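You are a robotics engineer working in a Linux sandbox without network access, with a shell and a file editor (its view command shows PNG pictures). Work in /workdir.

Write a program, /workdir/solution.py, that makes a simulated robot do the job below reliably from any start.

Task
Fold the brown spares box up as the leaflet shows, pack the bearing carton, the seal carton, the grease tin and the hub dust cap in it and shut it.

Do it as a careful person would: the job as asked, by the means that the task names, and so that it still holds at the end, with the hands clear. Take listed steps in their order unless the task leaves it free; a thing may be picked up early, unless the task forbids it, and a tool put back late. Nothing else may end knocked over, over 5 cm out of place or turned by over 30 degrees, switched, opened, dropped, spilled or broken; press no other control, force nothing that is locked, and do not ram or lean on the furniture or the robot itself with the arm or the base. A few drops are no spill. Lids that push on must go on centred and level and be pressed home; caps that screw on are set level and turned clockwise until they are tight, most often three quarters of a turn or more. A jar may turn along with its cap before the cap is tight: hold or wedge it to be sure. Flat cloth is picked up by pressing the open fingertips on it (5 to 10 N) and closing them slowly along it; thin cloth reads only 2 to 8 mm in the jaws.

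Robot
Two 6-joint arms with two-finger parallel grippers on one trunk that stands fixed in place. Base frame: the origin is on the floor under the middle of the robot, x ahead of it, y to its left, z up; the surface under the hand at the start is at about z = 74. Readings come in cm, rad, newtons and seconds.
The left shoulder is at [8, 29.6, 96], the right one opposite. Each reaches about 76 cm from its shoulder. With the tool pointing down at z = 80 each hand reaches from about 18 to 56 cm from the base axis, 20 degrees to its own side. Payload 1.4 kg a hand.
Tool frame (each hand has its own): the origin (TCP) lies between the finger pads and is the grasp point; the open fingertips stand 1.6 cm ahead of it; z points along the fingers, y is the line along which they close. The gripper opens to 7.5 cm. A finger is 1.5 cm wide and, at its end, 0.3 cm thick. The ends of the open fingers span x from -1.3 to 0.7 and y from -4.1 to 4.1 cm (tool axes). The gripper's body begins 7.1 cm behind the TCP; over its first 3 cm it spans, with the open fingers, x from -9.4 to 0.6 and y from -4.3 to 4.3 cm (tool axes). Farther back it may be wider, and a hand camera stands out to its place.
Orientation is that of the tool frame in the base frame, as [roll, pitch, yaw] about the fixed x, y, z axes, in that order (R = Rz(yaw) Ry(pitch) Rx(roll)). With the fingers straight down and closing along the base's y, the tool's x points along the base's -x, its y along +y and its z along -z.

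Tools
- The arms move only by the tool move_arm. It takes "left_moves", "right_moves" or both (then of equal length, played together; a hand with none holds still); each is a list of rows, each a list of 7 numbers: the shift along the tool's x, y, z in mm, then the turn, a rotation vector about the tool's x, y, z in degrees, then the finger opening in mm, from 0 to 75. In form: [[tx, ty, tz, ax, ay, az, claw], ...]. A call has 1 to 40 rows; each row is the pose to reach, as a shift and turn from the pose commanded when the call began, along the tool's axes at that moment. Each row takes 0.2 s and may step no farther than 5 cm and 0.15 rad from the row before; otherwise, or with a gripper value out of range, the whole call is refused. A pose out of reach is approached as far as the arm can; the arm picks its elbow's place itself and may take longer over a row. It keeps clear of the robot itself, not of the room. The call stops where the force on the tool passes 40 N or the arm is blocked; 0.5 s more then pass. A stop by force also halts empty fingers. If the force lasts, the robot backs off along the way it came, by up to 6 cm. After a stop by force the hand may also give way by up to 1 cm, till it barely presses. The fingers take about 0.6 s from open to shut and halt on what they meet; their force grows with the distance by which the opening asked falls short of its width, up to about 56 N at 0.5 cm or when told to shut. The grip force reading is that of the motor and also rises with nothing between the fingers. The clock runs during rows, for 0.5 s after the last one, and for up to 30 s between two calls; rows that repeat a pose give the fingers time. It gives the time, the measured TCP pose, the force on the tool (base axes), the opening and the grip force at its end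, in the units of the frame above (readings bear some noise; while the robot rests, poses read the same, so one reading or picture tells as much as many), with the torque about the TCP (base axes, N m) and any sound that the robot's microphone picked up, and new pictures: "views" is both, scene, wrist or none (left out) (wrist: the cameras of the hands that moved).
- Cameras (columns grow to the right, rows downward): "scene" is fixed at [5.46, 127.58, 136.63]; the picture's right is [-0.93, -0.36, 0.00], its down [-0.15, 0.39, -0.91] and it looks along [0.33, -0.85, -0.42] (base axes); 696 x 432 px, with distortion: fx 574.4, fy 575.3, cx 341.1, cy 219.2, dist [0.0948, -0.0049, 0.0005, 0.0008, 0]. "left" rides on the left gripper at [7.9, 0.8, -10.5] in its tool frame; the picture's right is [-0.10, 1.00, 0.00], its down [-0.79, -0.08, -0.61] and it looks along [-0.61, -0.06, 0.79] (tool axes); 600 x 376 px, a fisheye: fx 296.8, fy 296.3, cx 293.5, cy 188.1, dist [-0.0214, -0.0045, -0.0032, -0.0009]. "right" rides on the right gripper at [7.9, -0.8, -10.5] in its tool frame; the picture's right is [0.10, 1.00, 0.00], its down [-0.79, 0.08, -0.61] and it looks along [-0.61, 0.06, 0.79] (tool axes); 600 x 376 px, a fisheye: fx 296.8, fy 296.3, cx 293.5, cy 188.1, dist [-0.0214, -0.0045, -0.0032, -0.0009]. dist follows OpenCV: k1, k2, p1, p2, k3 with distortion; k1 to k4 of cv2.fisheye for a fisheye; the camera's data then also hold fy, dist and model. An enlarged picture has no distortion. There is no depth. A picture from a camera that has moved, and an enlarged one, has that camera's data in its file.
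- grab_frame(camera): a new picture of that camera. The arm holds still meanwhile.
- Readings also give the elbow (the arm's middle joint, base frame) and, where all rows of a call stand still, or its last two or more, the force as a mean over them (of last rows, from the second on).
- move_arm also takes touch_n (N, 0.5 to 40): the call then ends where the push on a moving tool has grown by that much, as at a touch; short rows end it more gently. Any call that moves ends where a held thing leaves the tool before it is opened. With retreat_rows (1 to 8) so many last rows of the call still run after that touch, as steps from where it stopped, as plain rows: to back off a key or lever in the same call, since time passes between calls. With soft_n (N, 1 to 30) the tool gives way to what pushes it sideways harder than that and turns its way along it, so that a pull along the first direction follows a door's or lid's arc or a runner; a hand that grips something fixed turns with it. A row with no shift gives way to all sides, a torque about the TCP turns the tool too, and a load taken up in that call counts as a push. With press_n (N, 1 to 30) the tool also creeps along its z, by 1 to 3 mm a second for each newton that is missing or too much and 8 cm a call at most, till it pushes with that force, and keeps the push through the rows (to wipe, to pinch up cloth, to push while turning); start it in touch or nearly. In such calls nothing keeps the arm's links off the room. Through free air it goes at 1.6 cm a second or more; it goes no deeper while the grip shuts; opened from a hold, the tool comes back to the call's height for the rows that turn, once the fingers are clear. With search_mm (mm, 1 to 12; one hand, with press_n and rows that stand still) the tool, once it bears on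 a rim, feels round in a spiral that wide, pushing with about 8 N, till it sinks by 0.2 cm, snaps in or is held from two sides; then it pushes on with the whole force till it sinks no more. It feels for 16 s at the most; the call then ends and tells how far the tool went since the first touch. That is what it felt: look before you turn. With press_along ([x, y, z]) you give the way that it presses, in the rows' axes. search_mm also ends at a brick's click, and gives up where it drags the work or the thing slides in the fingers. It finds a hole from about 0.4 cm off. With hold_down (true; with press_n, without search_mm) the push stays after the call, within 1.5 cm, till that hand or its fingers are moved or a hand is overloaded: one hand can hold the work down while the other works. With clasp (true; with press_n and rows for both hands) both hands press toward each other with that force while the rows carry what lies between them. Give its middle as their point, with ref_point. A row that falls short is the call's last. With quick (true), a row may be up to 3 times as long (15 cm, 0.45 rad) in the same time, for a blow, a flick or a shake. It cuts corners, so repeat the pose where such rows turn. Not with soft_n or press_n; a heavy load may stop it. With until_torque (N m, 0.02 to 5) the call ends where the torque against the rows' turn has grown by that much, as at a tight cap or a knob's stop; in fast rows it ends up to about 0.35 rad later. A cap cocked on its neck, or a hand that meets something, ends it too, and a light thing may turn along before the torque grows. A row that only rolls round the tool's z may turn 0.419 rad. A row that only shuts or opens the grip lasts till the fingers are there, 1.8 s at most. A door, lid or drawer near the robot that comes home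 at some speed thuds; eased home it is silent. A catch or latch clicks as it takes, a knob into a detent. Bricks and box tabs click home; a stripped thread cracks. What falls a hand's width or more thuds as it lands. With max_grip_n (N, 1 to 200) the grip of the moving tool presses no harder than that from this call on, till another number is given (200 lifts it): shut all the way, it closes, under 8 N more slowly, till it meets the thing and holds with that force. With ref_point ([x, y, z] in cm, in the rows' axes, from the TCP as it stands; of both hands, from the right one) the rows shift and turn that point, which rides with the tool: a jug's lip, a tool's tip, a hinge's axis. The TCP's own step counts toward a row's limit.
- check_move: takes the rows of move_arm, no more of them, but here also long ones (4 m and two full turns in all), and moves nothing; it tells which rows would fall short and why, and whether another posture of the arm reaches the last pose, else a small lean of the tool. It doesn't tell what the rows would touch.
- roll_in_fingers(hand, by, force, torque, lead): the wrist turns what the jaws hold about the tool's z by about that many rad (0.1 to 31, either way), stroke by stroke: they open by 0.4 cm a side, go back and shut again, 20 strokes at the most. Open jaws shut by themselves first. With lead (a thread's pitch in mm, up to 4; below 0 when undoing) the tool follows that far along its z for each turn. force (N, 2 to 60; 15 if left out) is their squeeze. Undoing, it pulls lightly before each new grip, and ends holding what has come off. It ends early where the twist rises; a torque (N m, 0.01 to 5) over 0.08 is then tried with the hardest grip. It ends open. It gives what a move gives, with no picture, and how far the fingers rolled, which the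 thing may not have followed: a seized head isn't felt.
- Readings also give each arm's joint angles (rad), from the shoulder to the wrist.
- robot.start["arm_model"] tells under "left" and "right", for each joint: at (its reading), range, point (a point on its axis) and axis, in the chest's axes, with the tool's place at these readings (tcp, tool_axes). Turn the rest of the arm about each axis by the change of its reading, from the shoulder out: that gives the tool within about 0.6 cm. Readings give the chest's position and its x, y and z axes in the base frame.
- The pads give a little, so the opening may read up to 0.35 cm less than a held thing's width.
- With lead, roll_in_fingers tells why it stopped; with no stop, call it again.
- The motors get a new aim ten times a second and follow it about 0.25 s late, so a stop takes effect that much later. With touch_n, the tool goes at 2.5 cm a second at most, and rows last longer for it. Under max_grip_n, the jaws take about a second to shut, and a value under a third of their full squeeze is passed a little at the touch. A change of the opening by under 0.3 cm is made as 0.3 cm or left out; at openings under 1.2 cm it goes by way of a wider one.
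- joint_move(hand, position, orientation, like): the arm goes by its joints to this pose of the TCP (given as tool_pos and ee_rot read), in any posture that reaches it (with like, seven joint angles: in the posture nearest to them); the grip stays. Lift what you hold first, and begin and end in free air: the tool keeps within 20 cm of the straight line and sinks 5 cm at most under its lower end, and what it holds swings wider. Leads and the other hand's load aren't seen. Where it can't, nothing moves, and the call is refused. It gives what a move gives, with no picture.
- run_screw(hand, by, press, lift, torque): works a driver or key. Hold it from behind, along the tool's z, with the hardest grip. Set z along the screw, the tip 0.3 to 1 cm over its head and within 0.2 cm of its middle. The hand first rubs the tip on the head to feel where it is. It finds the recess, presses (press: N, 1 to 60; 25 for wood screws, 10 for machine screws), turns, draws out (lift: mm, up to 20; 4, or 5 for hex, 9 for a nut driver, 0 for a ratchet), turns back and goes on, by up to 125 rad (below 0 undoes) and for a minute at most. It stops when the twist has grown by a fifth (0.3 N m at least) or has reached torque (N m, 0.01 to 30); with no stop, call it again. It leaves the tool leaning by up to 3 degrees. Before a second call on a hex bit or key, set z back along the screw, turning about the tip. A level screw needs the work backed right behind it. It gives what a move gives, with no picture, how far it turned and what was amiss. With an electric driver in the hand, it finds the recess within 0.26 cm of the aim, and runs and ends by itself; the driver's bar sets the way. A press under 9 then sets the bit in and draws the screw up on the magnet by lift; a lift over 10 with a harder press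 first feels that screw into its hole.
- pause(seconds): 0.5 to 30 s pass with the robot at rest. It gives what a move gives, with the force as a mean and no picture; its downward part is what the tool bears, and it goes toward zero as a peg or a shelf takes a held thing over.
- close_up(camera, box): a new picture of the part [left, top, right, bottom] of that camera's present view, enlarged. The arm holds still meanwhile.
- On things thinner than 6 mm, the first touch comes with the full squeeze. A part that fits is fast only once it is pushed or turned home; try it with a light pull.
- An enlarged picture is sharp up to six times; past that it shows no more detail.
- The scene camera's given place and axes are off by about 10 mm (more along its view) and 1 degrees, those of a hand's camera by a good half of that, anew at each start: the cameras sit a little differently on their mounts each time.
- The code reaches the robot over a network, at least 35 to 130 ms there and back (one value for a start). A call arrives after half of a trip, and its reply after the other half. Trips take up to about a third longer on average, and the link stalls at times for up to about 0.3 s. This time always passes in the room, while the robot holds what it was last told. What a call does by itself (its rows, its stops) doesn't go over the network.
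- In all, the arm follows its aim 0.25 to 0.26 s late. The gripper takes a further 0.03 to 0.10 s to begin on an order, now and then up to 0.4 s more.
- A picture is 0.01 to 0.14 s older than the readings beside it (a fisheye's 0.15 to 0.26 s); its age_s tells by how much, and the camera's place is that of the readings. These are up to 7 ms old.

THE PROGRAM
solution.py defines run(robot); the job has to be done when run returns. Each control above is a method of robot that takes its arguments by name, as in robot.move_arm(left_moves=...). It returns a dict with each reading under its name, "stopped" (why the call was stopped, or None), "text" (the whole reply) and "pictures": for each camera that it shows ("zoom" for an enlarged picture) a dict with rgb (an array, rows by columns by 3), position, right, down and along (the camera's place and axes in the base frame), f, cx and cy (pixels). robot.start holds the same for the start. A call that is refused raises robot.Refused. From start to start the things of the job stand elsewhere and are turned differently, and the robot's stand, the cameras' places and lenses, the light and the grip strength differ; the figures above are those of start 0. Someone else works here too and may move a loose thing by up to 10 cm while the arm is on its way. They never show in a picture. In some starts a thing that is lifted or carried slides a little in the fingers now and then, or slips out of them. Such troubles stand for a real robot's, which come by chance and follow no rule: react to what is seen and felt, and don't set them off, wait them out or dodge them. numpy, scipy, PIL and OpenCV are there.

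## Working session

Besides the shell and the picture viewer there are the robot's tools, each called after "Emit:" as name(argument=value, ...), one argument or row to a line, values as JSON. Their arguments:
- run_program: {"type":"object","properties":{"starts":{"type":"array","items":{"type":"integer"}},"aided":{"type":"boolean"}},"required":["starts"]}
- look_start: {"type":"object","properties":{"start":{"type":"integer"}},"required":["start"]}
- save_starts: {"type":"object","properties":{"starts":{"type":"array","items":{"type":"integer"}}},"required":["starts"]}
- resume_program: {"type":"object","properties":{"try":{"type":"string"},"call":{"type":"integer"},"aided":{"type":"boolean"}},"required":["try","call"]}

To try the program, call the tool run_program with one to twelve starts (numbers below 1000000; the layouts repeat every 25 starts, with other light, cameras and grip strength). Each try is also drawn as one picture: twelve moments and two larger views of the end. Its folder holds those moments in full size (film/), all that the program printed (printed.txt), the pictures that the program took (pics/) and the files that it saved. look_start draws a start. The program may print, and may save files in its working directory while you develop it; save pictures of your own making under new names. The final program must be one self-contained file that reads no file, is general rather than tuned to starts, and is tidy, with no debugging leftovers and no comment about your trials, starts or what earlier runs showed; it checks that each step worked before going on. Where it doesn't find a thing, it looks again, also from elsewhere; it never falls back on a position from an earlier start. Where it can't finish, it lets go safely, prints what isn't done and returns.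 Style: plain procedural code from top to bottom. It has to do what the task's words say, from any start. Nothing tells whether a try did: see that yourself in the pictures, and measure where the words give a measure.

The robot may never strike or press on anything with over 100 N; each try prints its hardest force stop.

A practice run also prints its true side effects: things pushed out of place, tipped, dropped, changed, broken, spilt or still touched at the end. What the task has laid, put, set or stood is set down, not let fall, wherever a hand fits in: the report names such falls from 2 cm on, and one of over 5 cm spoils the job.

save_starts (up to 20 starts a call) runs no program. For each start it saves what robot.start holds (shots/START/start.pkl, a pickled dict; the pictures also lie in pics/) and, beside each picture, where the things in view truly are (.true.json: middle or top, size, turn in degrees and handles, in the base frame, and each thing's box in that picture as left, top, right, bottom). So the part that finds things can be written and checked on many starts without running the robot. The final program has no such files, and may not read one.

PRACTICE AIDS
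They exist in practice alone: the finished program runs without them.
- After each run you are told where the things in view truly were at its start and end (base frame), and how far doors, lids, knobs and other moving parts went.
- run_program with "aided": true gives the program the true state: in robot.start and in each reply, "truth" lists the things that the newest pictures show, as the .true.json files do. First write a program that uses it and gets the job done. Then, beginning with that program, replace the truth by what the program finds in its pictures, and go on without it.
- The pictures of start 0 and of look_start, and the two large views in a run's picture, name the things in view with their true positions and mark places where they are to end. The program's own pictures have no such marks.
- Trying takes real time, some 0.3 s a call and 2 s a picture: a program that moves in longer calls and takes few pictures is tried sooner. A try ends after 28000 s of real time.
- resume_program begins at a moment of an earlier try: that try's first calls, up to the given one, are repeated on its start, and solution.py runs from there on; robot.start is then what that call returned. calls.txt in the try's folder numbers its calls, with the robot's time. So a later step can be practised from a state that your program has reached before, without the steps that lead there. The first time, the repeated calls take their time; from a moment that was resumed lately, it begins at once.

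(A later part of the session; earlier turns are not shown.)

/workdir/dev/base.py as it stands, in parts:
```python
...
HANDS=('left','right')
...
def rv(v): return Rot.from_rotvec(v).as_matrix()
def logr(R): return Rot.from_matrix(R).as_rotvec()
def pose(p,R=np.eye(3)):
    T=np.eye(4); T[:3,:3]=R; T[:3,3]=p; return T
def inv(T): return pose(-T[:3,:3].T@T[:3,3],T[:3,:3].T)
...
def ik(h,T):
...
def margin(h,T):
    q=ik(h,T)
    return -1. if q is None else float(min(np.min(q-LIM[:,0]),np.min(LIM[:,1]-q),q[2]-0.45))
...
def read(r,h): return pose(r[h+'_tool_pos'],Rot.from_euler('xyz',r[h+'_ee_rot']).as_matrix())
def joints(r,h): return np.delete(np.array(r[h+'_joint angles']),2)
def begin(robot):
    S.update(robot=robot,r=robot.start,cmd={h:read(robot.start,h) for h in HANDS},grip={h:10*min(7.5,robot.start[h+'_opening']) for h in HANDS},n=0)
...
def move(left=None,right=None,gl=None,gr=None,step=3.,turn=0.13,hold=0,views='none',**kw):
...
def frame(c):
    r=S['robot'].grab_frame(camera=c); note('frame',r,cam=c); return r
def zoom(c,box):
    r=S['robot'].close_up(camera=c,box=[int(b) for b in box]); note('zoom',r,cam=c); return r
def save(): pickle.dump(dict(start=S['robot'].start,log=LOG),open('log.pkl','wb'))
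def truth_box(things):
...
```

Emit:
run_program(
  starts=[18],
  aided=true,
)

```text
start 18: the program ran to its end; ended at 157 s after 50 calls; force stops 0; side effects: none; picture: runs/005_start18/film.png
truly, at the start (base frame, cm): brown spares box middle [43.2, 3.3, 74.1], turned -156.0 degrees; bearing carton middle [46.3, 28.2, 75.0], turned -147.0 degrees; brown spares box inside top [43.3, 3.1, 74.3], turned -156.0 degrees; seal carton middle [27.5, 27.8, 74.9], turned 154.0 degrees; grease tin middle [67.8, -38.0, 75.1], turned -42.0 degrees; hub dust cap middle [40.0, -37.7, 75.1], turned 105.0 degrees; brown spares box right front ear middle [28.1, 9.3, 74.1], turned to -0.0 degrees (shut 90.0, open 0.0); brown spares box right back ear middle [37.8, -12.1, 74.1], turned to 0.0 degrees (shut 90.0, open 0.0); brown spares box front wall middle [38.4, 14.0, 74.1], turned to -0.0 degrees (shut 90.0, open 0.0); brown spares box wall top middle [37.2, 16.8, 74.1], turned to -0.0 degrees (shut 90.0, open 0.0); brown spares box inner wall middle [35.9, 19.4, 74.1], turned to -0.0 degrees (shut 90.0, open 0.0); brown spares box right side middle [32.9, -1.4, 74.1], turned to 0.0 degrees (shut 90.0, open 0.0); brown spares box right lid wing middle [43.5, -22.4, 74.1], turned to 0.0 degrees (shut 90.0, open 0.0); brown spares box back wall middle [48.1, -7.5, 74.1], turned to -0.0 degrees (shut 90.0, open 0.0); brown spares box left front ear middle [48.7, 18.6, 74.1], turned to -0.0 degrees (shut 90.0, open 0.0); brown spares box lid middle [52.8, -17.8, 74.1], turned to 0.0 degrees (shut 90.0, open 0.0)
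truly, at the end (base frame, cm): brown spares box middle [43.2, 3.3, 74.1], turned -156.0 degrees; bearing carton middle [46.3, 28.2, 75.0], turned -147.0 degrees; brown spares box inside top [43.3, 3.1, 74.3], turned -156.0 degrees; seal carton middle [27.5, 27.8, 74.9], turned 154.0 degrees; grease tin middle [67.8, -38.0, 75.1], turned -42.0 degrees; hub dust cap middle [40.0, -37.7, 75.1], turned 105.0 degrees; brown spares box right side middle [32.9, -1.4, 74.1], turned to 0.0 degrees (shut 90.0, open 0.0); brown spares box right front ear middle [28.1, 9.3, 74.1], turned to -0.0 degrees (shut 90.0, open 0.0); brown spares box right back ear middle [37.8, -12.1, 74.1], turned to 0.0 degrees (shut 90.0, open 0.0); brown spares box front wall middle [38.4, 14.0, 74.1], turned to -0.0 degrees (shut 90.0, open 0.0); brown spares box wall top middle [37.2, 16.8, 74.1], turned to -0.0 degrees (shut 90.0, open 0.0); brown spares box back wall middle [48.1, -7.5, 74.1], turned to -0.0 degrees (shut 90.0, open 0.0); brown spares box inner wall middle [35.9, 19.4, 74.1], turned to -0.0 degrees (shut 90.0, open 0.0); brown spares box left side middle [53.6, 7.9, 74.1], turned to 0.0 degrees (shut 90.0, open 0.0); brown spares box left front ear middle [48.7, 18.6, 74.1], turned to -0.0 degrees (shut 90.0, open 0.0); brown spares box right lid wing middle [43.5, -22.4, 74.1], turned to 0.0 degrees (shut 90.0, open 0.0)
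truly, parts that move: brown spares box right front ear turns from 90 (shut) to 0 (open) degrees: -0 at the start, -0 to -0 on the way, -0 at the end; brown spares box right back ear turns from 90 (shut) to 0 (open) degrees: 0 at the start, 0 to 0 on the way, 0 at the end; brown spares box front wall turns from 90 (shut) to 0 (open) degrees: -0 at the start, -0 to -0 on the way, -0 at the end; brown spares box wall top turns from 90 (shut) to 0 (open) degrees: -0 at the start, -0 to -0 on the way, -0 at the end; brown spares box inner wall turns from 90 (shut) to 0 (open) degrees: -0 at the start, -0 to -0 on the way, -0 at the end; brown spares box right side turns from 90 (shut) to 0 (open) degrees: 0 at the start, 0 to 0 on the way, 0 at the end; brown spares box right lid wing turns from 90 (shut) to 0 (open) degrees: 0 at the start, 0 to 0 on the way, 0 at the end; brown spares box back wall turns from 90 (shut) to 0 (open) degrees: -0 at the start, -0 to -0 on the way, -0 at the end
```

```bash
cd /workdir && cat > dev/cam.py <<'E'
from base import *
def cam_pose(p): 
    R=np.array([p['right'],p['down'],p['along']],float).T
    u,_,v=np.linalg.svd(R)
    return pose(p['position'],u@v)
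def project(p,C,P):
    X=(np.asarray(P,float)-C[:3,3])@C[:3,:3]
    k=p.get('dist'); fy=p.get('fy',p['f'])
    if p.get('model')=='fisheye':
        r=np.hypot(X[...,0],X[...,1])+1e-9; t=np.minimum(np.arctan2(r,X[...,2]),1.25); t2=t*t
        s=t*(1+t2*(k[0]+t2*(k[1]+t2*(k[2]+t2*k[3]))))/r
        x,y=X[...,0]*s,X[...,1]*s
    else:
        z=np.maximum(X[...,2],1e-3); x,y=X[...,0]/z,X[...,1]/z
        if k is not None:
            r2=np.minimum(x*x+y*y,2); g=1+r2*(k[0]+r2*(k[1]+r2*k[4]))
            x,y=x*g+2*k[2]*x*y+k[3]*(r2+2*x*x),y*g+k[2]*(r2+2*y*y)+2*k[3]*x*y
    return np.stack([p['f']*x+p['cx'],fy*y+p['cy']],-1)
def rectify(p,C,F,xr,yr,res,z=0.3):
    xs=np.arange(xr[0],xr[1],res); ys=np.arange(yr[0],yr[1],res)
    X,Y=np.meshgrid(xs,ys,indexing='ij')
    P=np.stack([X,Y,np.full_like(X,z)],-1)@F[:3,:3].T+F[:3,3]
    uv=project(p,C,P).astype(np.float32)
    return cv2.remap(p['rgb'],uv[...,0],uv[...,1],cv2.INTER_LINEAR)
def show(ims,cols,name='/tmp/a.png',scale=1):
    h=max(i.shape[0] for i in ims); w=max(i.shape[1] for i in ims)
    rows=(len(ims)+cols-1)//cols
    o=np.zeros((h*rows,w*cols,3),np.uint8)
    for k,i in enumerate(ims):
        if i.ndim==2: i=np.dstack([i]*3)
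        o[h*(k//cols):h*(k//cols)+i.shape[0],w*(k%cols):w*(k%cols)+i.shape[1]]=i
    if scale!=1: o=cv2.resize(o,None,fx=scale,fy=scale,interpolation=cv2.INTER_AREA if scale<1 else cv2.INTER_CUBIC)
    cv2.imwrite(name,o[...,::-1])
E
cd dev; python3 -c "
from cam import *
np.set_printoptions(precision=2,suppress=True,linewidth=200)
L=pickle.load(open('../runs/005_start18/log.pkl','rb'))
B=truth_box(L['start']['truth'])
ims=[]
for e in L['log']:
  for c,p in e['r']['pictures'].items():
    if c!='scene':
      T=read(e['r'],c); D=inv(e['cmd'][c])@T
      if e['n']%4==0: print(e['n'],c,T[:3,3]-e['cmd'][c][:3,3],np.degrees(logr(D[:3,:3])),joints(e['r'],c)-ik(c,e['cmd'][c]), e['r'][c+'_opening'])
    im=rectify(p,cam_pose(p),B,(-18,18),(-24,40),0.16)
    cv2.putText(im,str(e['n']),(3,15),0,.5,(255,255,0))
    ims.append(im)
show(ims[::3],4)
"
```

```text
4 left [0.17 0.26 0.43] [0.71 0.42 0.19] [-0.01 -0.02  0.02 -0.01 -0.01 -0.01] 0.0
8 left [-0.12 -0.05  0.69] [ 0.28 -0.96 -0.05] [ 0.   -0.02  0.01 -0.    0.01  0.01] 0.0
12 left [ 0.    0.06 -0.33] [-0.4   1.23  0.23] [ 0.01  0.01 -0.01  0.02  0.01 -0.01] 0.0
16 left [0.18 0.17 0.48] [-0.68 -0.77  0.6 ] [-0.   -0.02  0.01 -0.    0.01 -0.01] 0.0
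20 left [-0.59  0.09  0.39] [-1.    0.24  0.73] [ 0.01 -0.02  0.02  0.02  0.02 -0.01] 0.0
28 right [0.1  0.03 0.69] [ 1.06 -0.55  0.25] [ 0.   -0.01  0.   -0.    0.01  0.01] 0.0
32 right [-0.02  0.28 -0.17] [-0.58 -0.93  0.75] [-0.01  0.01 -0.01  0.   -0.02  0.01] 0.0
36 right [-0.22 -0.1  -0.96] [ 1.1  -0.19 -0.66] [ 0.    0.02  0.02 -0.01  0.01 -0.01] 0.0
40 right [ 0.39  0.37 -0.04] [-0.95  0.52 -0.51] [-0.01  0.02 -0.01 -0.02 -0.01 -0.02] 0.0
44 right [-0.1  -0.31 -0.65] [-0.12  1.71  0.69] [-0.    0.02 -0.01  0.02  0.01  0.  ] 0.0
```

View /tmp/a.png

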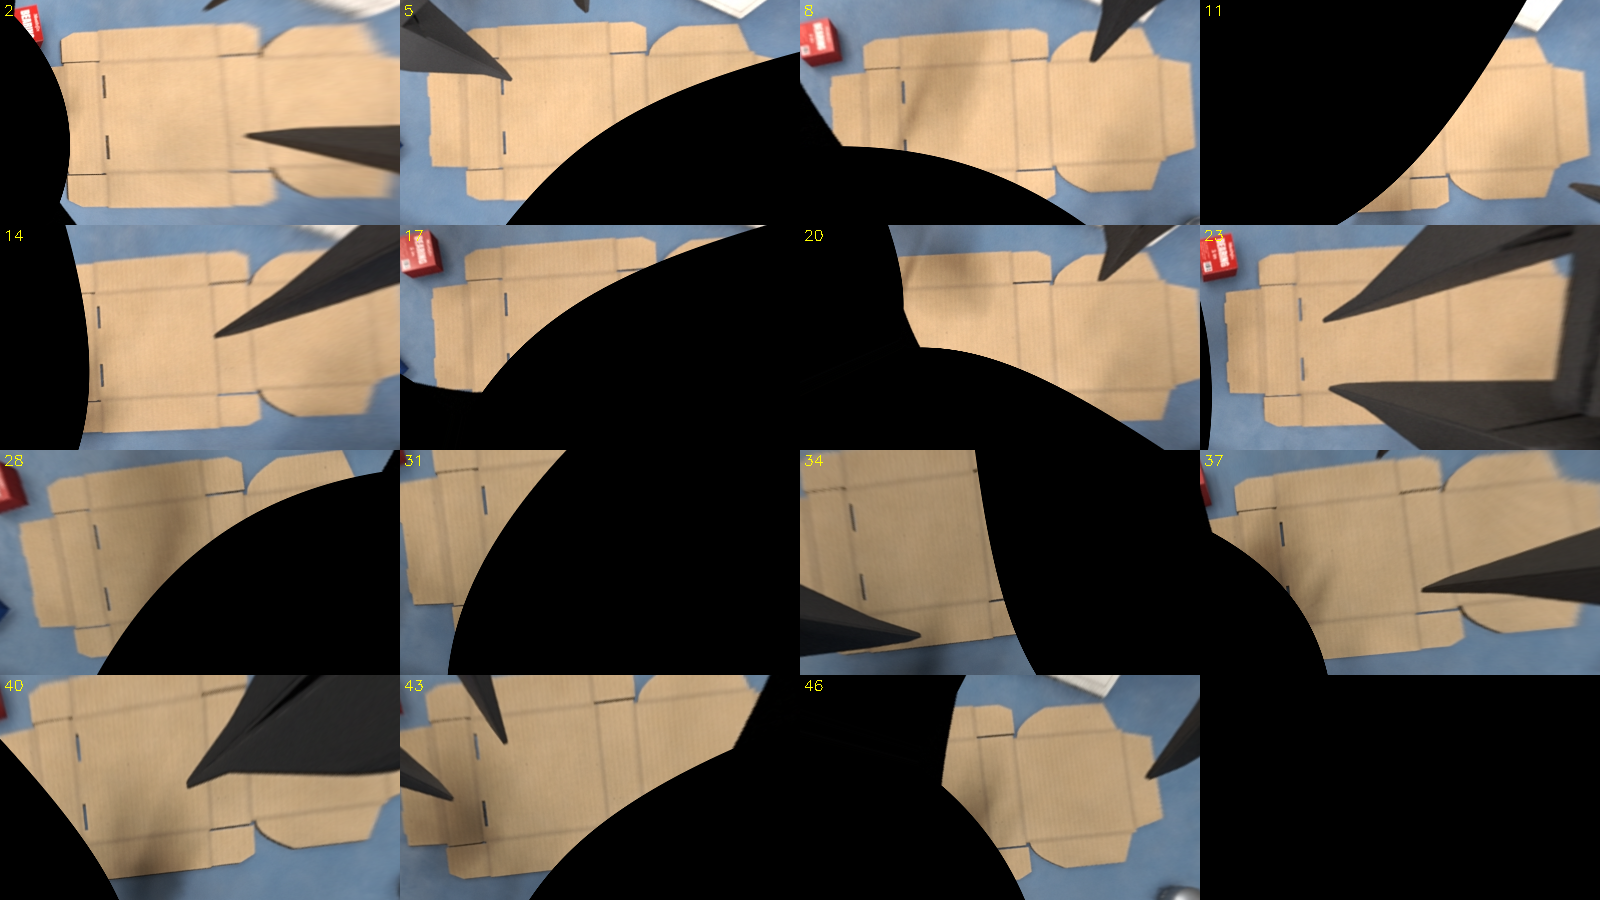

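```bash
cd /workdir && cat > solution.py <<'E'
import sys; sys.path.insert(0,'/workdir/dev')
from cam import *
def run(robot):
    begin(robot)
    B=truth_box(robot.start['truth'])
    home={h:pose([28,60 if h=='left' else -50,105],Rz(30 if h=='left' else -30)@DOWN) for h in HANDS}
    home['left']=pose([20,65,110],Rz(60)@DOWN)
    move(home['left'],home['right'])
    p=frame('scene')['pictures']['scene']
    for x in (-8,8):
      for y in (-14,-2,10,22,32):
        uv=project(p,cam_pose(p),(B@[x,y,0,1])[:3])
        zoom('scene',[uv[0]-70,uv[1]-44,uv[0]+70,uv[1]+44])
    save()
E
```

```text
(no output)
```

Emit:
run_program(
  starts=[1],
  aided=true,
)

```text
start 1: the program ran to its end; ended at 4 s after 12 calls; force stops 0; side effects: none; picture: runs/006_start1/film.png
truly, at the start (base frame, cm): brown spares box middle [42.2, -10.9, 74.1], turned 27.0 degrees; bearing carton middle [32.6, 29.3, 75.0], turned 118.0 degrees; brown spares box inside top [42.1, -10.7, 74.3], turned 27.0 degrees; seal carton middle [55.0, 20.8, 74.9], turned -18.0 degrees; grease tin middle [31.3, -33.2, 75.1], turned 98.0 degrees; hub dust cap middle [66.8, -37.1, 75.1], turned -113.0 degrees; brown spares box left lid wing middle [22.5, 5.5, 74.1], turned to 0.0 degrees (shut 90.0, open 0.0); brown spares box left front ear middle [37.3, -26.4, 74.1], turned to -0.0 degrees (shut 90.0, open 0.0); brown spares box left side middle [32.1, -15.9, 74.1], turned to 0.0 degrees (shut 90.0, open 0.0); brown spares box lid middle [31.9, 9.8, 74.1], turned to 0.0 degrees (shut 90.0, open 0.0); brown spares box front wall middle [47.5, -21.5, 74.1], turned to -0.0 degrees (shut 90.0, open 0.0); brown spares box left back ear middle [26.8, -5.4, 74.1], turned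 to 0.0 degrees (shut 90.0, open 0.0); brown spares box wall top middle [48.8, -24.1, 74.1], turned to -0.0 degrees (shut 90.0, open 0.0); brown spares box back wall middle [36.9, -0.3, 74.1], turned to -0.0 degrees (shut 90.0, open 0.0); brown spares box inner wall middle [50.1, -26.8, 74.1], turned to -0.0 degrees (shut 90.0, open 0.0); brown spares box lid flap middle [27.0, 19.5, 74.1], turned to 0.0 degrees (shut 90.0, open 0.0)
truly, at the end (base frame, cm): brown spares box middle [42.2, -10.9, 74.1], turned 27.0 degrees; bearing carton middle [32.6, 29.3, 75.0], turned 118.0 degrees; brown spares box inside top [42.1, -10.7, 74.3], turned 27.0 degrees; seal carton middle [55.0, 20.8, 74.9], turned -18.0 degrees; grease tin middle [31.3, -33.2, 75.1], turned 98.0 degrees; hub dust cap middle [66.8, -37.1, 75.1], turned -113.0 degrees; brown spares box left front ear middle [37.3, -26.4, 74.1], turned to -0.0 degrees (shut 90.0, open 0.0); brown spares box inner wall middle [50.1, -26.8, 74.1], turned to -0.0 degrees (shut 90.0, open 0.0); brown spares box wall top middle [48.8, -24.1, 74.1], turned to -0.0 degrees (shut 90.0, open 0.0); brown spares box left side middle [32.1, -15.9, 74.1], turned to 0.0 degrees (shut 90.0, open 0.0); brown spares box front wall middle [47.5, -21.5, 74.1], turned to -0.0 degrees (shut 90.0, open 0.0); brown spares box lid flap middle [27.0, 19.5, 74.1], turned to 0.0 degrees (shut 90.0, open 0.0); brown spares box left back ear middle [26.8, -5.4, 74.1], turned to 0.0 degrees (shut 90.0, open 0.0); brown spares box right lid wing middle [40.9, 14.7, 74.1], turned to 0.0 degrees (shut 90.0, open 0.0); brown spares box lid middle [31.9, 9.8, 74.1], turned to 0.0 degrees (shut 90.0, open 0.0); brown spares box right front ear middle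 [57.6, -16.3, 74.1], turned to -0.0 degrees (shut 90.0, open 0.0)
truly, parts that move: brown spares box left lid wing turns from 90 (shut) to 0 (open) degrees: 0 at the start, 0 to 0 on the way, 0 at the end; brown spares box left front ear turns from 90 (shut) to 0 (open) degrees: -0 at the start, -0 to -0 on the way, -0 at the end; brown spares box left side turns from 90 (shut) to 0 (open) degrees: 0 at the start, 0 to 0 on the way, 0 at the end; brown spares box lid turns from 90 (shut) to 0 (open) degrees: 0 at the start, 0 to 0 on the way, 0 at the end; brown spares box front wall turns from 90 (shut) to 0 (open) degrees: -0 at the start, -0 to -0 on the way, -0 at the end; brown spares box left back ear turns from 90 (shut) to 0 (open) degrees: 0 at the start, 0 to 0 on the way, 0 at the end; brown spares box wall top turns from 90 (shut) to 0 (open) degrees: -0 at the start, -0 to -0 on the way, -0 at the end; brown spares box back wall turns from 90 (shut) to 0 (open) degrees: -0 at the start, -0 to -0 on the way, -0 at the end
```

```bash
cd /workdir/dev; python3 -c "
from cam import *
L=pickle.load(open('../runs/006_start1/log.pkl','rb'))
B=truth_box(L['start']['truth'])
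acc=0;w=0
res=0.035
for e in L['log']:
  if e['kind']=='zoom':
    p=e['r']['pictures']['zoom']
    im=rectify(p,cam_pose(p),B,(-18,18),(-24,40),res).astype(float)
    q=dict(p); q['rgb']=np.ones(p['rgb'].shape[:2],np.float32); q['rgb'][:2]=0;q['rgb'][-2:]=0;q['rgb'][:,:2]=0;q['rgb'][:,-2:]=0
    m=rectify(q,cam_pose(p),B,(-18,18),(-24,40),res)
    acc=acc+im*m[...,None]; w=w+m
im=(acc/(w[...,None]+1e-6)).astype(np.uint8)
np.save('/tmp/mosaic.npy',im)
show([im],1)
"
```

```text
(no output)
```

View /tmp/a.png

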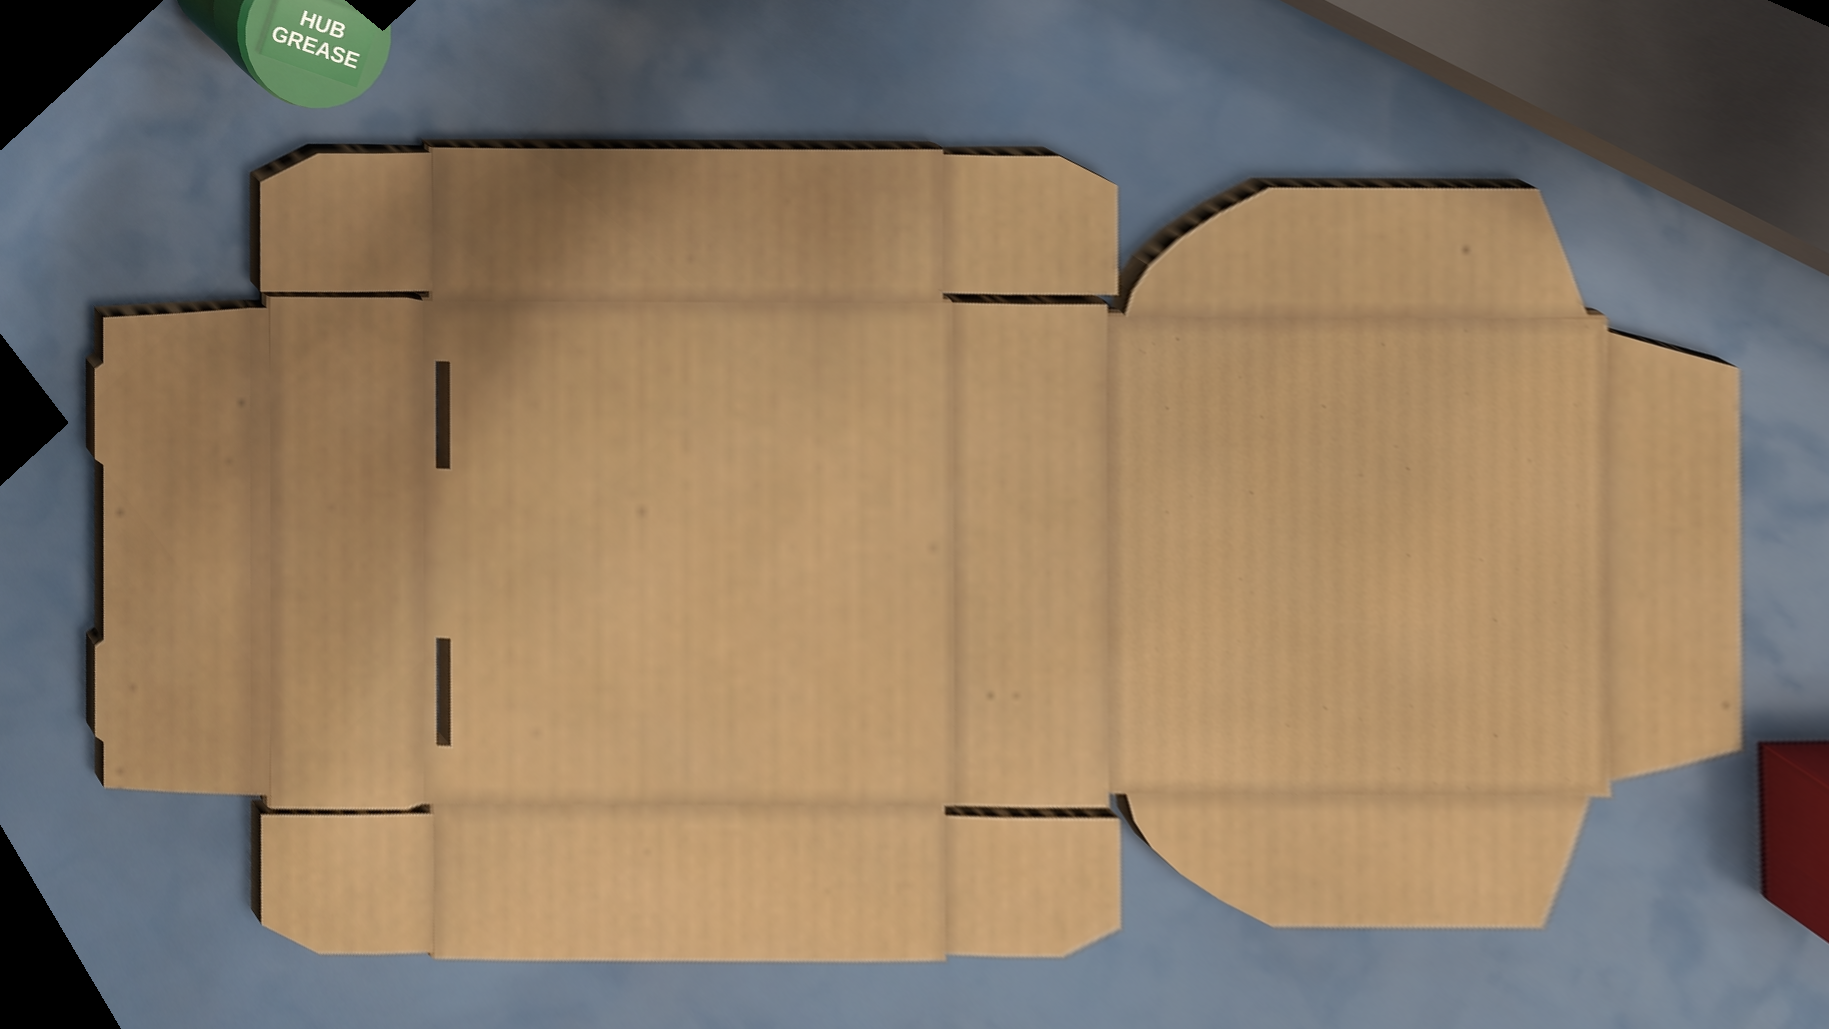

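```bash
cd /workdir/dev; cat > /tmp/f.py <<'E'
import numpy as np
from scipy.optimize import least_squares
P=dict(sf=((432,147),(433,958),None,-8.82),sb=((943,150),(945,961),None,8.82),
e1=((318,153),(319,953),None,None),e2=((260,182),(262,924),None,None),e3=((260,291),(262,815),None,None),
b1=((1060,156),(1063,957),None,None),b2=((1117,186),(1120,928),None,None),b3=((1117,295),(1120,819),None,None),
ft=((270,296),(271,807),None,-14.47),bt=((1108,305),(1110,807),None,14.46),
i1=((103,317),(104,787),None,None),i0=((252,308),(253,794),None,-15.13),t0=((95,368),(95,736),None,None),t1=((95,459),(95,645),None,None),
s0=((436,362),(437,745),None,None),s1=((450,468),(451,639),None,None),
lid=((1607,317),(1610,796),None,31.75),w0=((1585,316),(1590,796),None,None),w1=((1539,189),(1544,927),None,None),w2=((1270,187),(1274,927),None,None),
w3=((1180,239),(1181,873),None,None),w4=((1149,266),(1152,847),None,None),w5=((1132,295),(1135,819),None,None),w6=((1127,314),(1128,795),None,None),
f0=((1607,330),(1610,782),None,None),f1=((1739,368),(1742,750),None,None))
import sys; sys.path.insert(0,'/workdir/dev')
from cam import *
L=pickle.load(open('/workdir/runs/006_start1/log.pkl','rb'))
B=truth_box(L['start']['truth']); C=inv(B)@cam_pose(L['start']['pictures']['scene'])
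def H(a,p):
    X=np.array([-18+p[1]*.035,-24+p[0]*.035,.3]); d=rv(a[3:])@(X-C[:3,3]); o=C[:3,3]+a[:3]
    return (o+d*(.3-o[2])/d[2])[:2]
def f(a):
    r=[]
    for k,(l,rr,x,y) in P.items():
        A,Bq=H(a,l),H(a,rr); r+=[A[0]+Bq[0],A[1]-Bq[1]]
        if y is not None: r+=[3*(A[1]-y),3*(Bq[1]-y)]
    r+=list(a[:3]*.02)+list(a[3:]*1)
    return np.array(r)
s=least_squares(f,np.zeros(6)); print(s.x,np.abs(s.fun).max())
for k,(l,rr,x,y) in P.items():
    A,Bq=H(s.x,l),H(s.x,rr); print(k,round((Bq[0]-A[0])/2,2),round((A[1]+Bq[1])/2,2))
E
python3 /tmp/f.py
```

```text
[-0.4132869   0.4660165  -0.20888846 -0.00063519  0.00337989  0.00279607] 0.18118974631344287
sf 13.95 -8.87
sb 13.95 8.8
e1 13.76 -12.81
e2 12.77 -14.8
e3 9.02 -14.8
b1 13.78 12.86
b2 12.76 14.83
b3 9.01 14.83
ft 8.79 -14.47
bt 8.63 14.5
i1 8.09 -20.24
i0 8.36 -15.09
t0 6.33 -20.54
t1 3.2 -20.54
s0 6.59 -8.73
s1 2.94 -8.25
lid 8.24 31.74
w0 8.25 31.02
w1 12.69 29.43
w2 12.72 20.13
w3 10.9 16.97
w4 9.99 15.93
w5 9.01 15.34
w6 8.27 15.14
f0 7.77 31.74
f1 6.57 36.3
```

```bash
cd /workdir/dev
cat > calib0.py <<'E'
from cam import *
from scipy.optimize import least_squares
from scipy.ndimage import map_coordinates, gaussian_filter
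HALF=[(0,-20.24),(3.0,-20.24),(3.2,-20.54),(6.33,-20.54),(6.53,-20.24),(8.09,-20.24),(8.36,-15.13),(8.8,-14.6),(9,-14.8),(12.77,-14.8),(13.77,-12.83),(13.77,-8.82),(13.95,-8.82),(13.95,8.82),(13.77,8.82),(13.77,12.83),(12.77,14.8),(9,14.8),(9,15.34),(10,15.93),(10.9,16.97),(12.7,20.13),(12.7,29.43),(8.25,31.02),(8.24,31.75),(7.77,31.75),(6.57,36.3),(0,36.3)]
def samples(d=0.5):
    P=[];N=[]
    for a,b in zip(HALF,HALF[1:]):
        a=np.array(a);b=np.array(b);l=np.linalg.norm(b-a)
        if l<1.3: continue
        t=(b-a)/l
        for s in np.arange(0.4,l-0.3,d):
            p=a+t*s
            if 9<p[0]<10.5 and 14<p[1]<17: continue
            for m in (1,-1): P.append([m*p[0],p[1],.3]); N.append([m*t[1],-t[0],0])
    return np.array(P),np.array(N)
PS,NS=samples()
def measure(p,C,w):
    im=p['rgb'].astype(np.float32)
    F=gaussian_filter(im[...,0]-im[...,2],0.7)
    P=PS.copy()
    vis=np.sum((C[:3,3]-P)*NS,1)>0
    P[vis,2]=0.17
    uv=project(p,C,P); tt=project(p,C,P+0.05*np.cross([0,0,1],NS))-uv
    n=np.stack([tt[:,1],-tt[:,0]],1); n/=np.linalg.norm(n,axis=1)[:,None]
    n*=np.sign(np.sum((project(p,C,P+0.05*NS)-uv)*n,1))[:,None]
    s=np.arange(-w-3,w+3.01,0.5)
    q=uv[:,None]+n[:,None]*s[None,:,None]
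    f=map_coordinates(F,[q[...,1],q[...,0]],order=1,cval=np.nan)
    g=f[:,:-4]-f[:,4:]; sg=s[2:-2]
    ok=(f[:,:-12]>15)&(f[:,12:]<-12)
    g=np.where(ok,g[:,4:-4],0); sg=sg[4:-4]; g=np.nan_to_num(g)
    k=np.argmax(g,1); i=np.arange(len(k))
    good=(g[i,k]>20)&(k>0)&(k<g.shape[1]-1)
    k=np.clip(k,1,g.shape[1]-2)
    a,b,c=g[i,k-1],g[i,k],g[i,k+1]
    off=sg[k]+0.25*(a-c)/np.minimum(a-2*b+c,-1e-6)
    return P[good],(uv+n*off[:,None])[good],n[good]
def fit(p,C0):
    x=np.zeros(6)
    mk=lambda x:pose(C0[:3,3]+x[:3],rv(x[3:])@C0[:3,:3])
    for w in (40,30,20,10,5,3,3):
        P,uv,n=measure(p,mk(x),w)
        f=lambda x:np.r_[np.sum((project(p,mk(x),P)-uv)*n,1),x[:3]*0.3,x[3:]*5]
        s=least_squares(f,x,loss='cauchy',f_scale=max(w/5,.5)); x=s.x
    cov=np.linalg.inv(s.jac.T@s.jac)*0.3**2
    return mk(x),len(P),np.sqrt(np.mean(s.fun[:-6]**2)),np.sqrt(np.diag(cov)),(P,uv,n)
if __name__=='__main__':
    import sys
    np.set_printoptions(precision=2,suppress=True,linewidth=200)
    L=pickle.load(open(sys.argv[1]+'/log.pkl','rb'))
    B=truth_box(L['start']['truth'])
    out=[]
    for e in L['log']:
        for c,p in e['r']['pictures'].items():
            if c not in HANDS: continue
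            C0=inv(B)@cam_pose(p)
            C,n,rms,sd,m=fit(p,C0)
            D=inv(C0)@C
            if e['n']%2==0: print(e['n'],c,n,round(rms,2),D[:3,3],np.degrees(logr(D[:3,:3])),sd[:3].max().round(2))
            out.append(dict(h=c,q=joints(e['r'],c),T=read(e['r'],c),C=B@C,C0=cam_pose(p),n=n,rms=rms,sd=sd,m=m,p={k:v for k,v in p.items() if k!='rgb'},cmd=e['cmd'][c],B=B))
    pickle.dump(out,open(sys.argv[1]+'/fits.pkl','wb'))
E
python3 calib0.py ../runs/005_start18
```

```text
2 left 222 0.21 [ 0.94 -0.19 -0.43] [ 0.78 -1.21  2.04] 0.02
4 left 248 0.23 [ 0.88 -0.13  0.32] [-0.63 -0.54  2.87] 0.03
6 left 226 0.25 [ 1.35 -0.47  0.26] [-0.23 -0.47  3.52] 0.02
8 left 196 0.23 [ 1.03 -0.3   0.1 ] [ 0.19 -0.67  3.08] 0.04
10 left 127 0.28 [ 1.07 -0.81  0.05] [ 1.   -1.66  3.14] 0.07
12 left 186 0.22 [ 1.03 -0.31 -0.18] [ 0.85 -1.25  2.26] 0.05
14 left 195 0.18 [ 1.2  -0.34 -0.1 ] [ 1.23 -1.7   2.59] 0.05
16 left 135 0.26 [ 1.48 -0.09  0.02] [ 0.9  -0.69  2.31] 0.06
18 left 164 0.33 [ 0.92 -0.49 -0.48] [ 0.31 -1.87  1.05] 0.03
20 left 134 0.24 [ 1.1  -0.24 -0.2 ] [ 0.39 -0.57  2.75] 0.06
22 left 171 0.21 [ 0.89 -0.21 -0.11] [-0.31 -0.69  2.66] 0.05
26 right 143 0.3 [ 0.65 -0.17  1.69] [ 1.35 -5.69  4.92] 0.03
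28 right 158 0.19 [ 1.27 -0.63  1.53] [ 1.84 -4.09  5.83] 0.06
30 right 185 0.24 [ 0.95 -0.7   1.27] [ 2.06 -4.11  5.65] 0.03
32 right 173 0.14 [ 1.74 -1.11  1.69] [ 1.08 -2.6   5.36] 0.04
34 right 124 0.12 [ 1.93 -1.18  1.32] [ 0.73 -2.6   6.14] 0.08
36 right 144 0.27 [1.26 0.05 2.25] [ 0.16 -5.75  3.86] 0.11
38 right 170 0.25 [ 0.61 -0.21  2.59] [-0.22 -4.84  3.53] 0.05
40 right 167 0.24 [ 0.44 -0.07  2.42] [ 0.32 -5.13  3.73] 0.04
42 right 144 0.37 [ 0.15 -0.72  2.38] [ 0.34 -4.56  3.39] 0.07
44 right 187 0.24 [ 0.85 -0.83  1.39] [ 2.08 -3.86  5.66] 0.05
46 right 133 0.29 [ 1.2  -0.31  2.68] [-0.35 -4.72  4.29] 0.04
```

```bash
cd /workdir/dev; cat > calib1.py <<'E'
from cam import *
from scipy.optimize import least_squares
import sys
np.set_printoptions(precision=2,suppress=True,linewidth=200)
F=pickle.load(open(sys.argv[1]+'/fits.pkl','rb'))
def grav(h,q):
    T,fr=fk(h,q,True)
    W=T[:3,3]-16.63*T[:3,2]-4.4*T[:3,0]
    pts=[((fr[1][0]+fr[2][0])/2,1.4,2),((fr[2][0]+fr[3][0])/2,1.0,3),((fr[3][0]+W)/2,.45,4),(W+2*T[:3,2],.4,5),(W+7*T[:3,2],.6,6)]
    return np.array([sum(np.cross(c-fr[j][0],[0,0,-9.81*m])@fr[j][1] for c,m,k in pts if k>j)/100 for j in range(6)])
for h in HANDS:
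    D=[f for f in F if f['h']==h and f['rms']<0.5]
    for f in D:
        f['q']=ik(h,f['T']); f['g']=grav(h,f['q']); f['M']=inv(f['T'])@f['C0']; f['e']=ik(h,f['cmd'])-f['q']
    blocks=dict(off=(6,.05),mount=(6,np.array([.6]*3+[.012]*3)),comp=(6,.01),sign=(6,.01),dirn=(6,.01),base=(6,np.array([.2]*3+[.01]*3)),scale=(6,.01),ecc=(12,.01))
    for use in (['off','mount'],['off','mount','comp'],['off','mount','comp','sign'],['off','mount','comp','dirn'],['off','mount','comp','scale'],['off','mount','comp','base'],['off','mount','comp','sign','scale'],list(blocks)):
        def unpack(x):
            o={};i=0
            for k,(n,s) in blocks.items():
                if k in use: o[k]=x[i:i+n]*s; i+=n
                else: o[k]=np.zeros(n)
            return o
        def res(x):
            o=unpack(x); r=[]
            for f in D:
                q=f['q']+o['off']+o['comp']*f['g']+o['sign']*np.tanh(f['g']/0.05)+o['dirn']*np.tanh(f['e']/.004)+o['scale']*(f['q']-[0,.8,1.6,.5,1.57,0])+o['ecc'][:6]*np.sin(f['q'])+o['ecc'][6:]*np.cos(f['q'])
                T=fk(h,q); c=np.array([6,30*(1 if h=='left' else -1),96])
                T=pose(c+o['base'][:3],rv(o['base'][3:]))@pose(-c)@T
                C=T@f['M']@pose(o['mount'][:3],rv(o['mount'][3:]))
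                E=inv(f['C'])@C
                tip=np.array([0,-2,14,1.])
                r.append(np.r_[(E@tip-tip)[:3]/.05,logr(E[:3,:3])/.003])
            return np.r_[np.ravel(r),x]
        s=least_squares(res,np.zeros(sum(blocks[k][0] for k in use)))
        r=s.fun[:6*len(D)].reshape(-1,6)
        print(h,use,'rms mm',np.sqrt((r[:,:3]**2).mean(0))*.5,'deg',np.sqrt((r[:,3:]**2).mean(0))*.003*57.3)
        if len(use) in (3,5,8):
            o=unpack(s.x)
            for k in use: print('     ',k,o[k]*(57.3 if k not in('mount','base') else np.array([1,1,1,57.3,57.3,57.3])))
E
python3 calib1.py ../runs/005_start18
```

```text
left ['off', 'mount'] rms mm [1.57 1.97 1.79] deg [0.23 0.27 0.29]
left ['off', 'mount', 'comp'] rms mm [1.38 1.62 1.82] deg [0.2  0.31 0.27]
      off [-0.28  0.99 -1.77  0.55  0.14 -3.14]
      mount [ 0.32 -0.18 -0.22 -0.32  0.35  0.04]
      comp [-0.   -0.02  0.25  0.75  0.18  0.  ]
left ['off', 'mount', 'comp', 'sign'] rms mm [1.35 1.61 1.81] deg [0.2  0.31 0.26]
left ['off', 'mount', 'comp', 'dirn'] rms mm [1.19 1.33 1.54] deg [0.2  0.26 0.19]
left ['off', 'mount', 'comp', 'scale'] rms mm [1.14 1.06 1.45] deg [0.19 0.29 0.32]
left ['off', 'mount', 'comp', 'base'] rms mm [0.77 0.78 0.88] deg [0.14 0.24 0.16]
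left ['off', 'mount', 'comp', 'sign', 'scale'] rms mm [1.11 1.04 1.44] deg [0.19 0.29 0.31]
      off [ 0.41 -1.09 -1.31  0.58  0.17 -2.93]
      mount [ 0.36 -0.08 -0.34 -0.36  0.24  0.14]
      comp [-0.    0.2   0.15  0.22 -0.05  0.  ]
      sign [ 0.   -0.04 -0.05  0.1   0.25  0.  ]
      scale [-0.93 -1.61  0.1  -0.09  0.12 -0.07]
left ['off', 'mount', 'comp', 'sign', 'dirn', 'base', 'scale', 'ecc'] rms mm [0.57 0.4  0.46] deg [0.08 0.14 0.08]
      off [-0.22  0.41  0.4   0.72 -0.48 -2.94]
      mount [ 0.45 -0.04 -0.33 -0.43  0.07  0.1 ]
      comp [ 0.   -0.01  0.04  0.17  0.14 -0.  ]
      sign [ 0.    0.02  0.02  0.11  0.07 -0.  ]
      dirn [-0.2  -0.09 -0.05 -0.07 -0.1  -0.13]
      base [ 0.29 -0.41 -0.23  0.26 -0.97  0.01]
      scale [-0.11  0.09 -0.07 -0.23 -0.1  -0.11]
      ecc [-0.21  0.12  0.08 -0.09  0.03  0.09 -0.04  0.1   0.17 -0.07  0.12  0.1 ]
right ['off', 'mount'] rms mm [2.13 1.46 2.53] deg [0.47 0.42 0.34]
right ['off', 'mount', 'comp'] rms mm [1.76 1.53 2.4 ] deg [0.43 0.34 0.29]
      off [-0.81 -0.42  0.1   0.99  0.67  4.85]
      mount [ 0.26 -0.61  2.02  0.22 -0.18  0.88]
      comp [0.   0.05 0.03 1.16 1.59 0.  ]
right ['off', 'mount', 'comp', 'sign'] rms mm [1.57 1.52 2.18] deg [0.38 0.35 0.3 ]
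right ['off', 'mount', 'comp', 'dirn'] rms mm [1.65 1.52 2.38] deg [0.44 0.33 0.26]
right ['off', 'mount', 'comp', 'scale'] rms mm [1.62 1.62 2.27] deg [0.42 0.33 0.28]
right ['off', 'mount', 'comp', 'base'] rms mm [0.83 0.72 1.98] deg [0.2  0.31 0.22]
right ['off', 'mount', 'comp', 'sign', 'scale'] rms mm [1.5  1.6  2.06] deg [0.39 0.34 0.27]
      off [-0.81  1.6   0.62  0.42  0.57  4.93]
      mount [ 0.22 -0.56  1.97  0.19 -0.25  0.76]
      comp [ 0.   -0.14 -0.07  0.77  0.59  0.  ]
      sign [-0.    0.06  0.02  0.61 -0.31  0.  ]
      scale [-0.01  1.18 -0.13  0.32 -1.07 -0.11]
right ['off', 'mount', 'comp', 'sign', 'dirn', 'base', 'scale', 'ecc'] rms mm [0.67 0.78 1.53] deg [0.15 0.23 0.14]
      off [ 0.48  1.44  1.15 -0.07  0.69  6.37]
      mount [ 0.08 -0.55  1.92  0.06 -0.24  0.34]
      comp [ 0.   -0.11 -0.36  1.97 -0.01  0.  ]
      sign [-0.    0.06  0.05  0.42  0.04  0.  ]
      dirn [-0.14 -0.02  0.03  0.   -0.06 -0.11]
      base [ 0.55 -0.7   0.1  -0.22 -0.49  0.02]
      scale [-0.14  0.53  0.43  0.9  -0.2  -0.03]
      ecc [-0.15  0.47  0.71  0.23 -0.55  0.07  0.06  0.15  0.41 -0.28  0.25  0.08]
```

```bash
cd /workdir/dev; sed -i 's/np.array(\[.6\]\*3+\[.012\]\*3)/np.array([2]*3+[.08]*3)/; s/for use in (.*):/for use in (["off","mount"],["off","mount","base"],["off","mount","base","dirn"],["off","mount","base","dirn","comp"],["off","mount","base","dirn","comp","sign"],["off","mount","base","dirn","scale"],["off","mount","base","dirn","ecc"],list(blocks)):/; s/in (3,5,8)/in (4,6,8)/; s/base=(6,np.array(\[.2\]/base=(6,np.array([.5]/' calib1.py; python3 calib1.py ../runs/005_start18
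```

```text
left ['off', 'mount'] rms mm [1.57 1.97 1.79] deg [0.23 0.27 0.29]
left ['off', 'mount', 'base'] rms mm [0.89 1.03 0.9 ] deg [0.16 0.23 0.2 ]
left ['off', 'mount', 'base', 'dirn'] rms mm [0.7  0.58 0.58] deg [0.11 0.18 0.07]
      off [-0.44  0.47  0.65  0.7  -0.48 -1.49]
      mount [ 0.77  0.01 -0.39 -0.48 -0.81  1.2 ]
      base [ 0.31 -0.43 -0.29  0.36 -0.96  0.02]
      dirn [-0.24 -0.07 -0.13 -0.15 -0.15 -0.12]
left ['off', 'mount', 'base', 'dirn', 'comp'] rms mm [0.57 0.44 0.52] deg [0.1  0.17 0.08]
left ['off', 'mount', 'base', 'dirn', 'comp', 'sign'] rms mm [0.57 0.44 0.51] deg [0.09 0.17 0.08]
      off [-0.43 -0.31  0.78  0.68 -0.44 -1.08]
      mount [ 0.86 -0.04 -0.3  -0.43 -1.06  1.52]
      base [ 0.37 -0.46 -0.34  0.25 -0.99  0.02]
      dirn [-0.22 -0.09 -0.09 -0.09 -0.11 -0.14]
      comp [-0.    0.06 -0.01  0.39  0.25  0.  ]
      sign [ 0.   -0.01  0.03  0.06  0.1  -0.  ]
left ['off', 'mount', 'base', 'dirn', 'scale'] rms mm [0.58 0.42 0.48] deg [0.08 0.14 0.07]
left ['off', 'mount', 'base', 'dirn', 'ecc'] rms mm [0.58 0.41 0.48] deg [0.09 0.14 0.07]
left ['off', 'mount', 'comp', 'sign', 'dirn', 'base', 'scale', 'ecc'] rms mm [0.57 0.39 0.45] deg [0.08 0.14 0.07]
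      off [-0.26  0.    0.67  0.85 -0.49 -1.07]
      mount [ 0.87 -0.02 -0.35 -0.43 -1.1   1.59]
      comp [ 0.    0.02 -0.01  0.09  0.14  0.  ]
      sign [ 0.   -0.    0.03  0.11  0.07 -0.  ]
      dirn [-0.2  -0.09 -0.05 -0.08 -0.1  -0.12]
      base [ 0.34 -0.46 -0.35  0.27 -0.95  0.01]
      scale [-0.08  0.02 -0.11 -0.28 -0.08 -0.11]
      ecc [-0.17  0.06  0.1  -0.11  0.05  0.08 -0.05  0.11  0.19 -0.02  0.1   0.11]
right ['off', 'mount'] rms mm [2.12 1.45 2.51] deg [0.46 0.42 0.33]
right ['off', 'mount', 'base'] rms mm [1.16 0.84 2.17] deg [0.23 0.39 0.25]
right ['off', 'mount', 'base', 'dirn'] rms mm [1.03 0.89 2.08] deg [0.24 0.39 0.19]
      off [ 0.34 -0.23  0.09  1.37  0.34  1.7 ]
      mount [ 1.07 -0.3   1.74  0.26 -3.03  4.14]
      base [ 0.65 -0.63 -0.35 -0.6   0.02  0.01]
      dirn [-0.13  0.04 -0.   -0.03  0.03 -0.17]
right ['off', 'mount', 'base', 'dirn', 'comp'] rms mm [0.76 0.73 1.92] deg [0.19 0.32 0.16]
right ['off', 'mount', 'base', 'dirn', 'comp', 'sign'] rms mm [0.69 0.75 1.8 ] deg [0.16 0.27 0.19]
      off [ 0.31 -0.54  0.95  1.35  0.25  1.56]
      mount [ 1.05 -0.52  2.02  0.11 -3.15  4.18]
      base [ 0.58 -0.64 -0.3  -0.24 -0.41  0.01]
      dirn [-0.14 -0.01  0.01 -0.01 -0.04 -0.1 ]
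      comp [ 0.    0.07 -0.25  0.65  0.92  0.  ]
      sign [ 0.   -0.02  0.04  0.46  0.04  0.  ]
right ['off', 'mount', 'base', 'dirn', 'scale'] rms mm [0.68 0.83 1.98] deg [0.19 0.37 0.2 ]
right ['off', 'mount', 'base', 'dirn', 'ecc'] rms mm [0.68 0.81 1.93] deg [0.18 0.37 0.19]
right ['off', 'mount', 'comp', 'sign', 'dirn', 'base', 'scale', 'ecc'] rms mm [0.68 0.78 1.52] deg [0.15 0.22 0.14]
      off [ 0.49  1.58  1.12 -0.09  0.64  1.65]
      mount [ 1.03 -0.51  1.99  0.05 -3.16  4.1 ]
      comp [-0.   -0.12 -0.36  2.03 -0.01 -0.  ]
      sign [0.   0.06 0.04 0.42 0.05 0.  ]
      dirn [-0.13 -0.02  0.03  0.   -0.06 -0.1 ]
      base [ 0.55 -0.72  0.15 -0.22 -0.53  0.02]
      scale [-0.14  0.56  0.4   0.92 -0.19 -0.04]
      ecc [-0.14  0.51  0.71  0.22 -0.52  0.07  0.08  0.15  0.37 -0.32  0.25  0.07]
```

```bash
cd /workdir
cat > solution.py <<'E'
import sys; sys.path.insert(0,'/workdir/dev')
from cam import *
def run(robot):
    begin(robot)
    p=robot.start['pictures']['scene']; C=cam_pose(p)
    P=np.array([30,42,100.])
    d=P-C[:3,3]; a=np.degrees(np.arctan2(d[1],d[0]))
    for yaw,g in ((a,75),(a,0),(a+90,75),(a+45,75),(a+135,40),(a+165,40)):
        T=pose(P,Rz(yaw)@DOWN); print(margin('left',T))
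        move(left=T,gl=g,hold=4)
        uv=project(p,C,P+[0,0,7])
        zoom('scene',[uv[0]-230,uv[1]-143,uv[0]+230,uv[1]+143])
        uv=project(p,C,P+[0,0,1.5])
        zoom('scene',[uv[0]-90,uv[1]-56,uv[0]+90,uv[1]+56])
    move(left=pose([30,42,90],DOWN),gl=75,hold=3,views='wrist')
    zoom('left',[150,100,250,163]);zoom('left',[330,90,430,153])
    move(gl=0,hold=3,views='wrist')
    zoom('left',[240,100,340,163])
    save()
E
```

```text
(no output)
```

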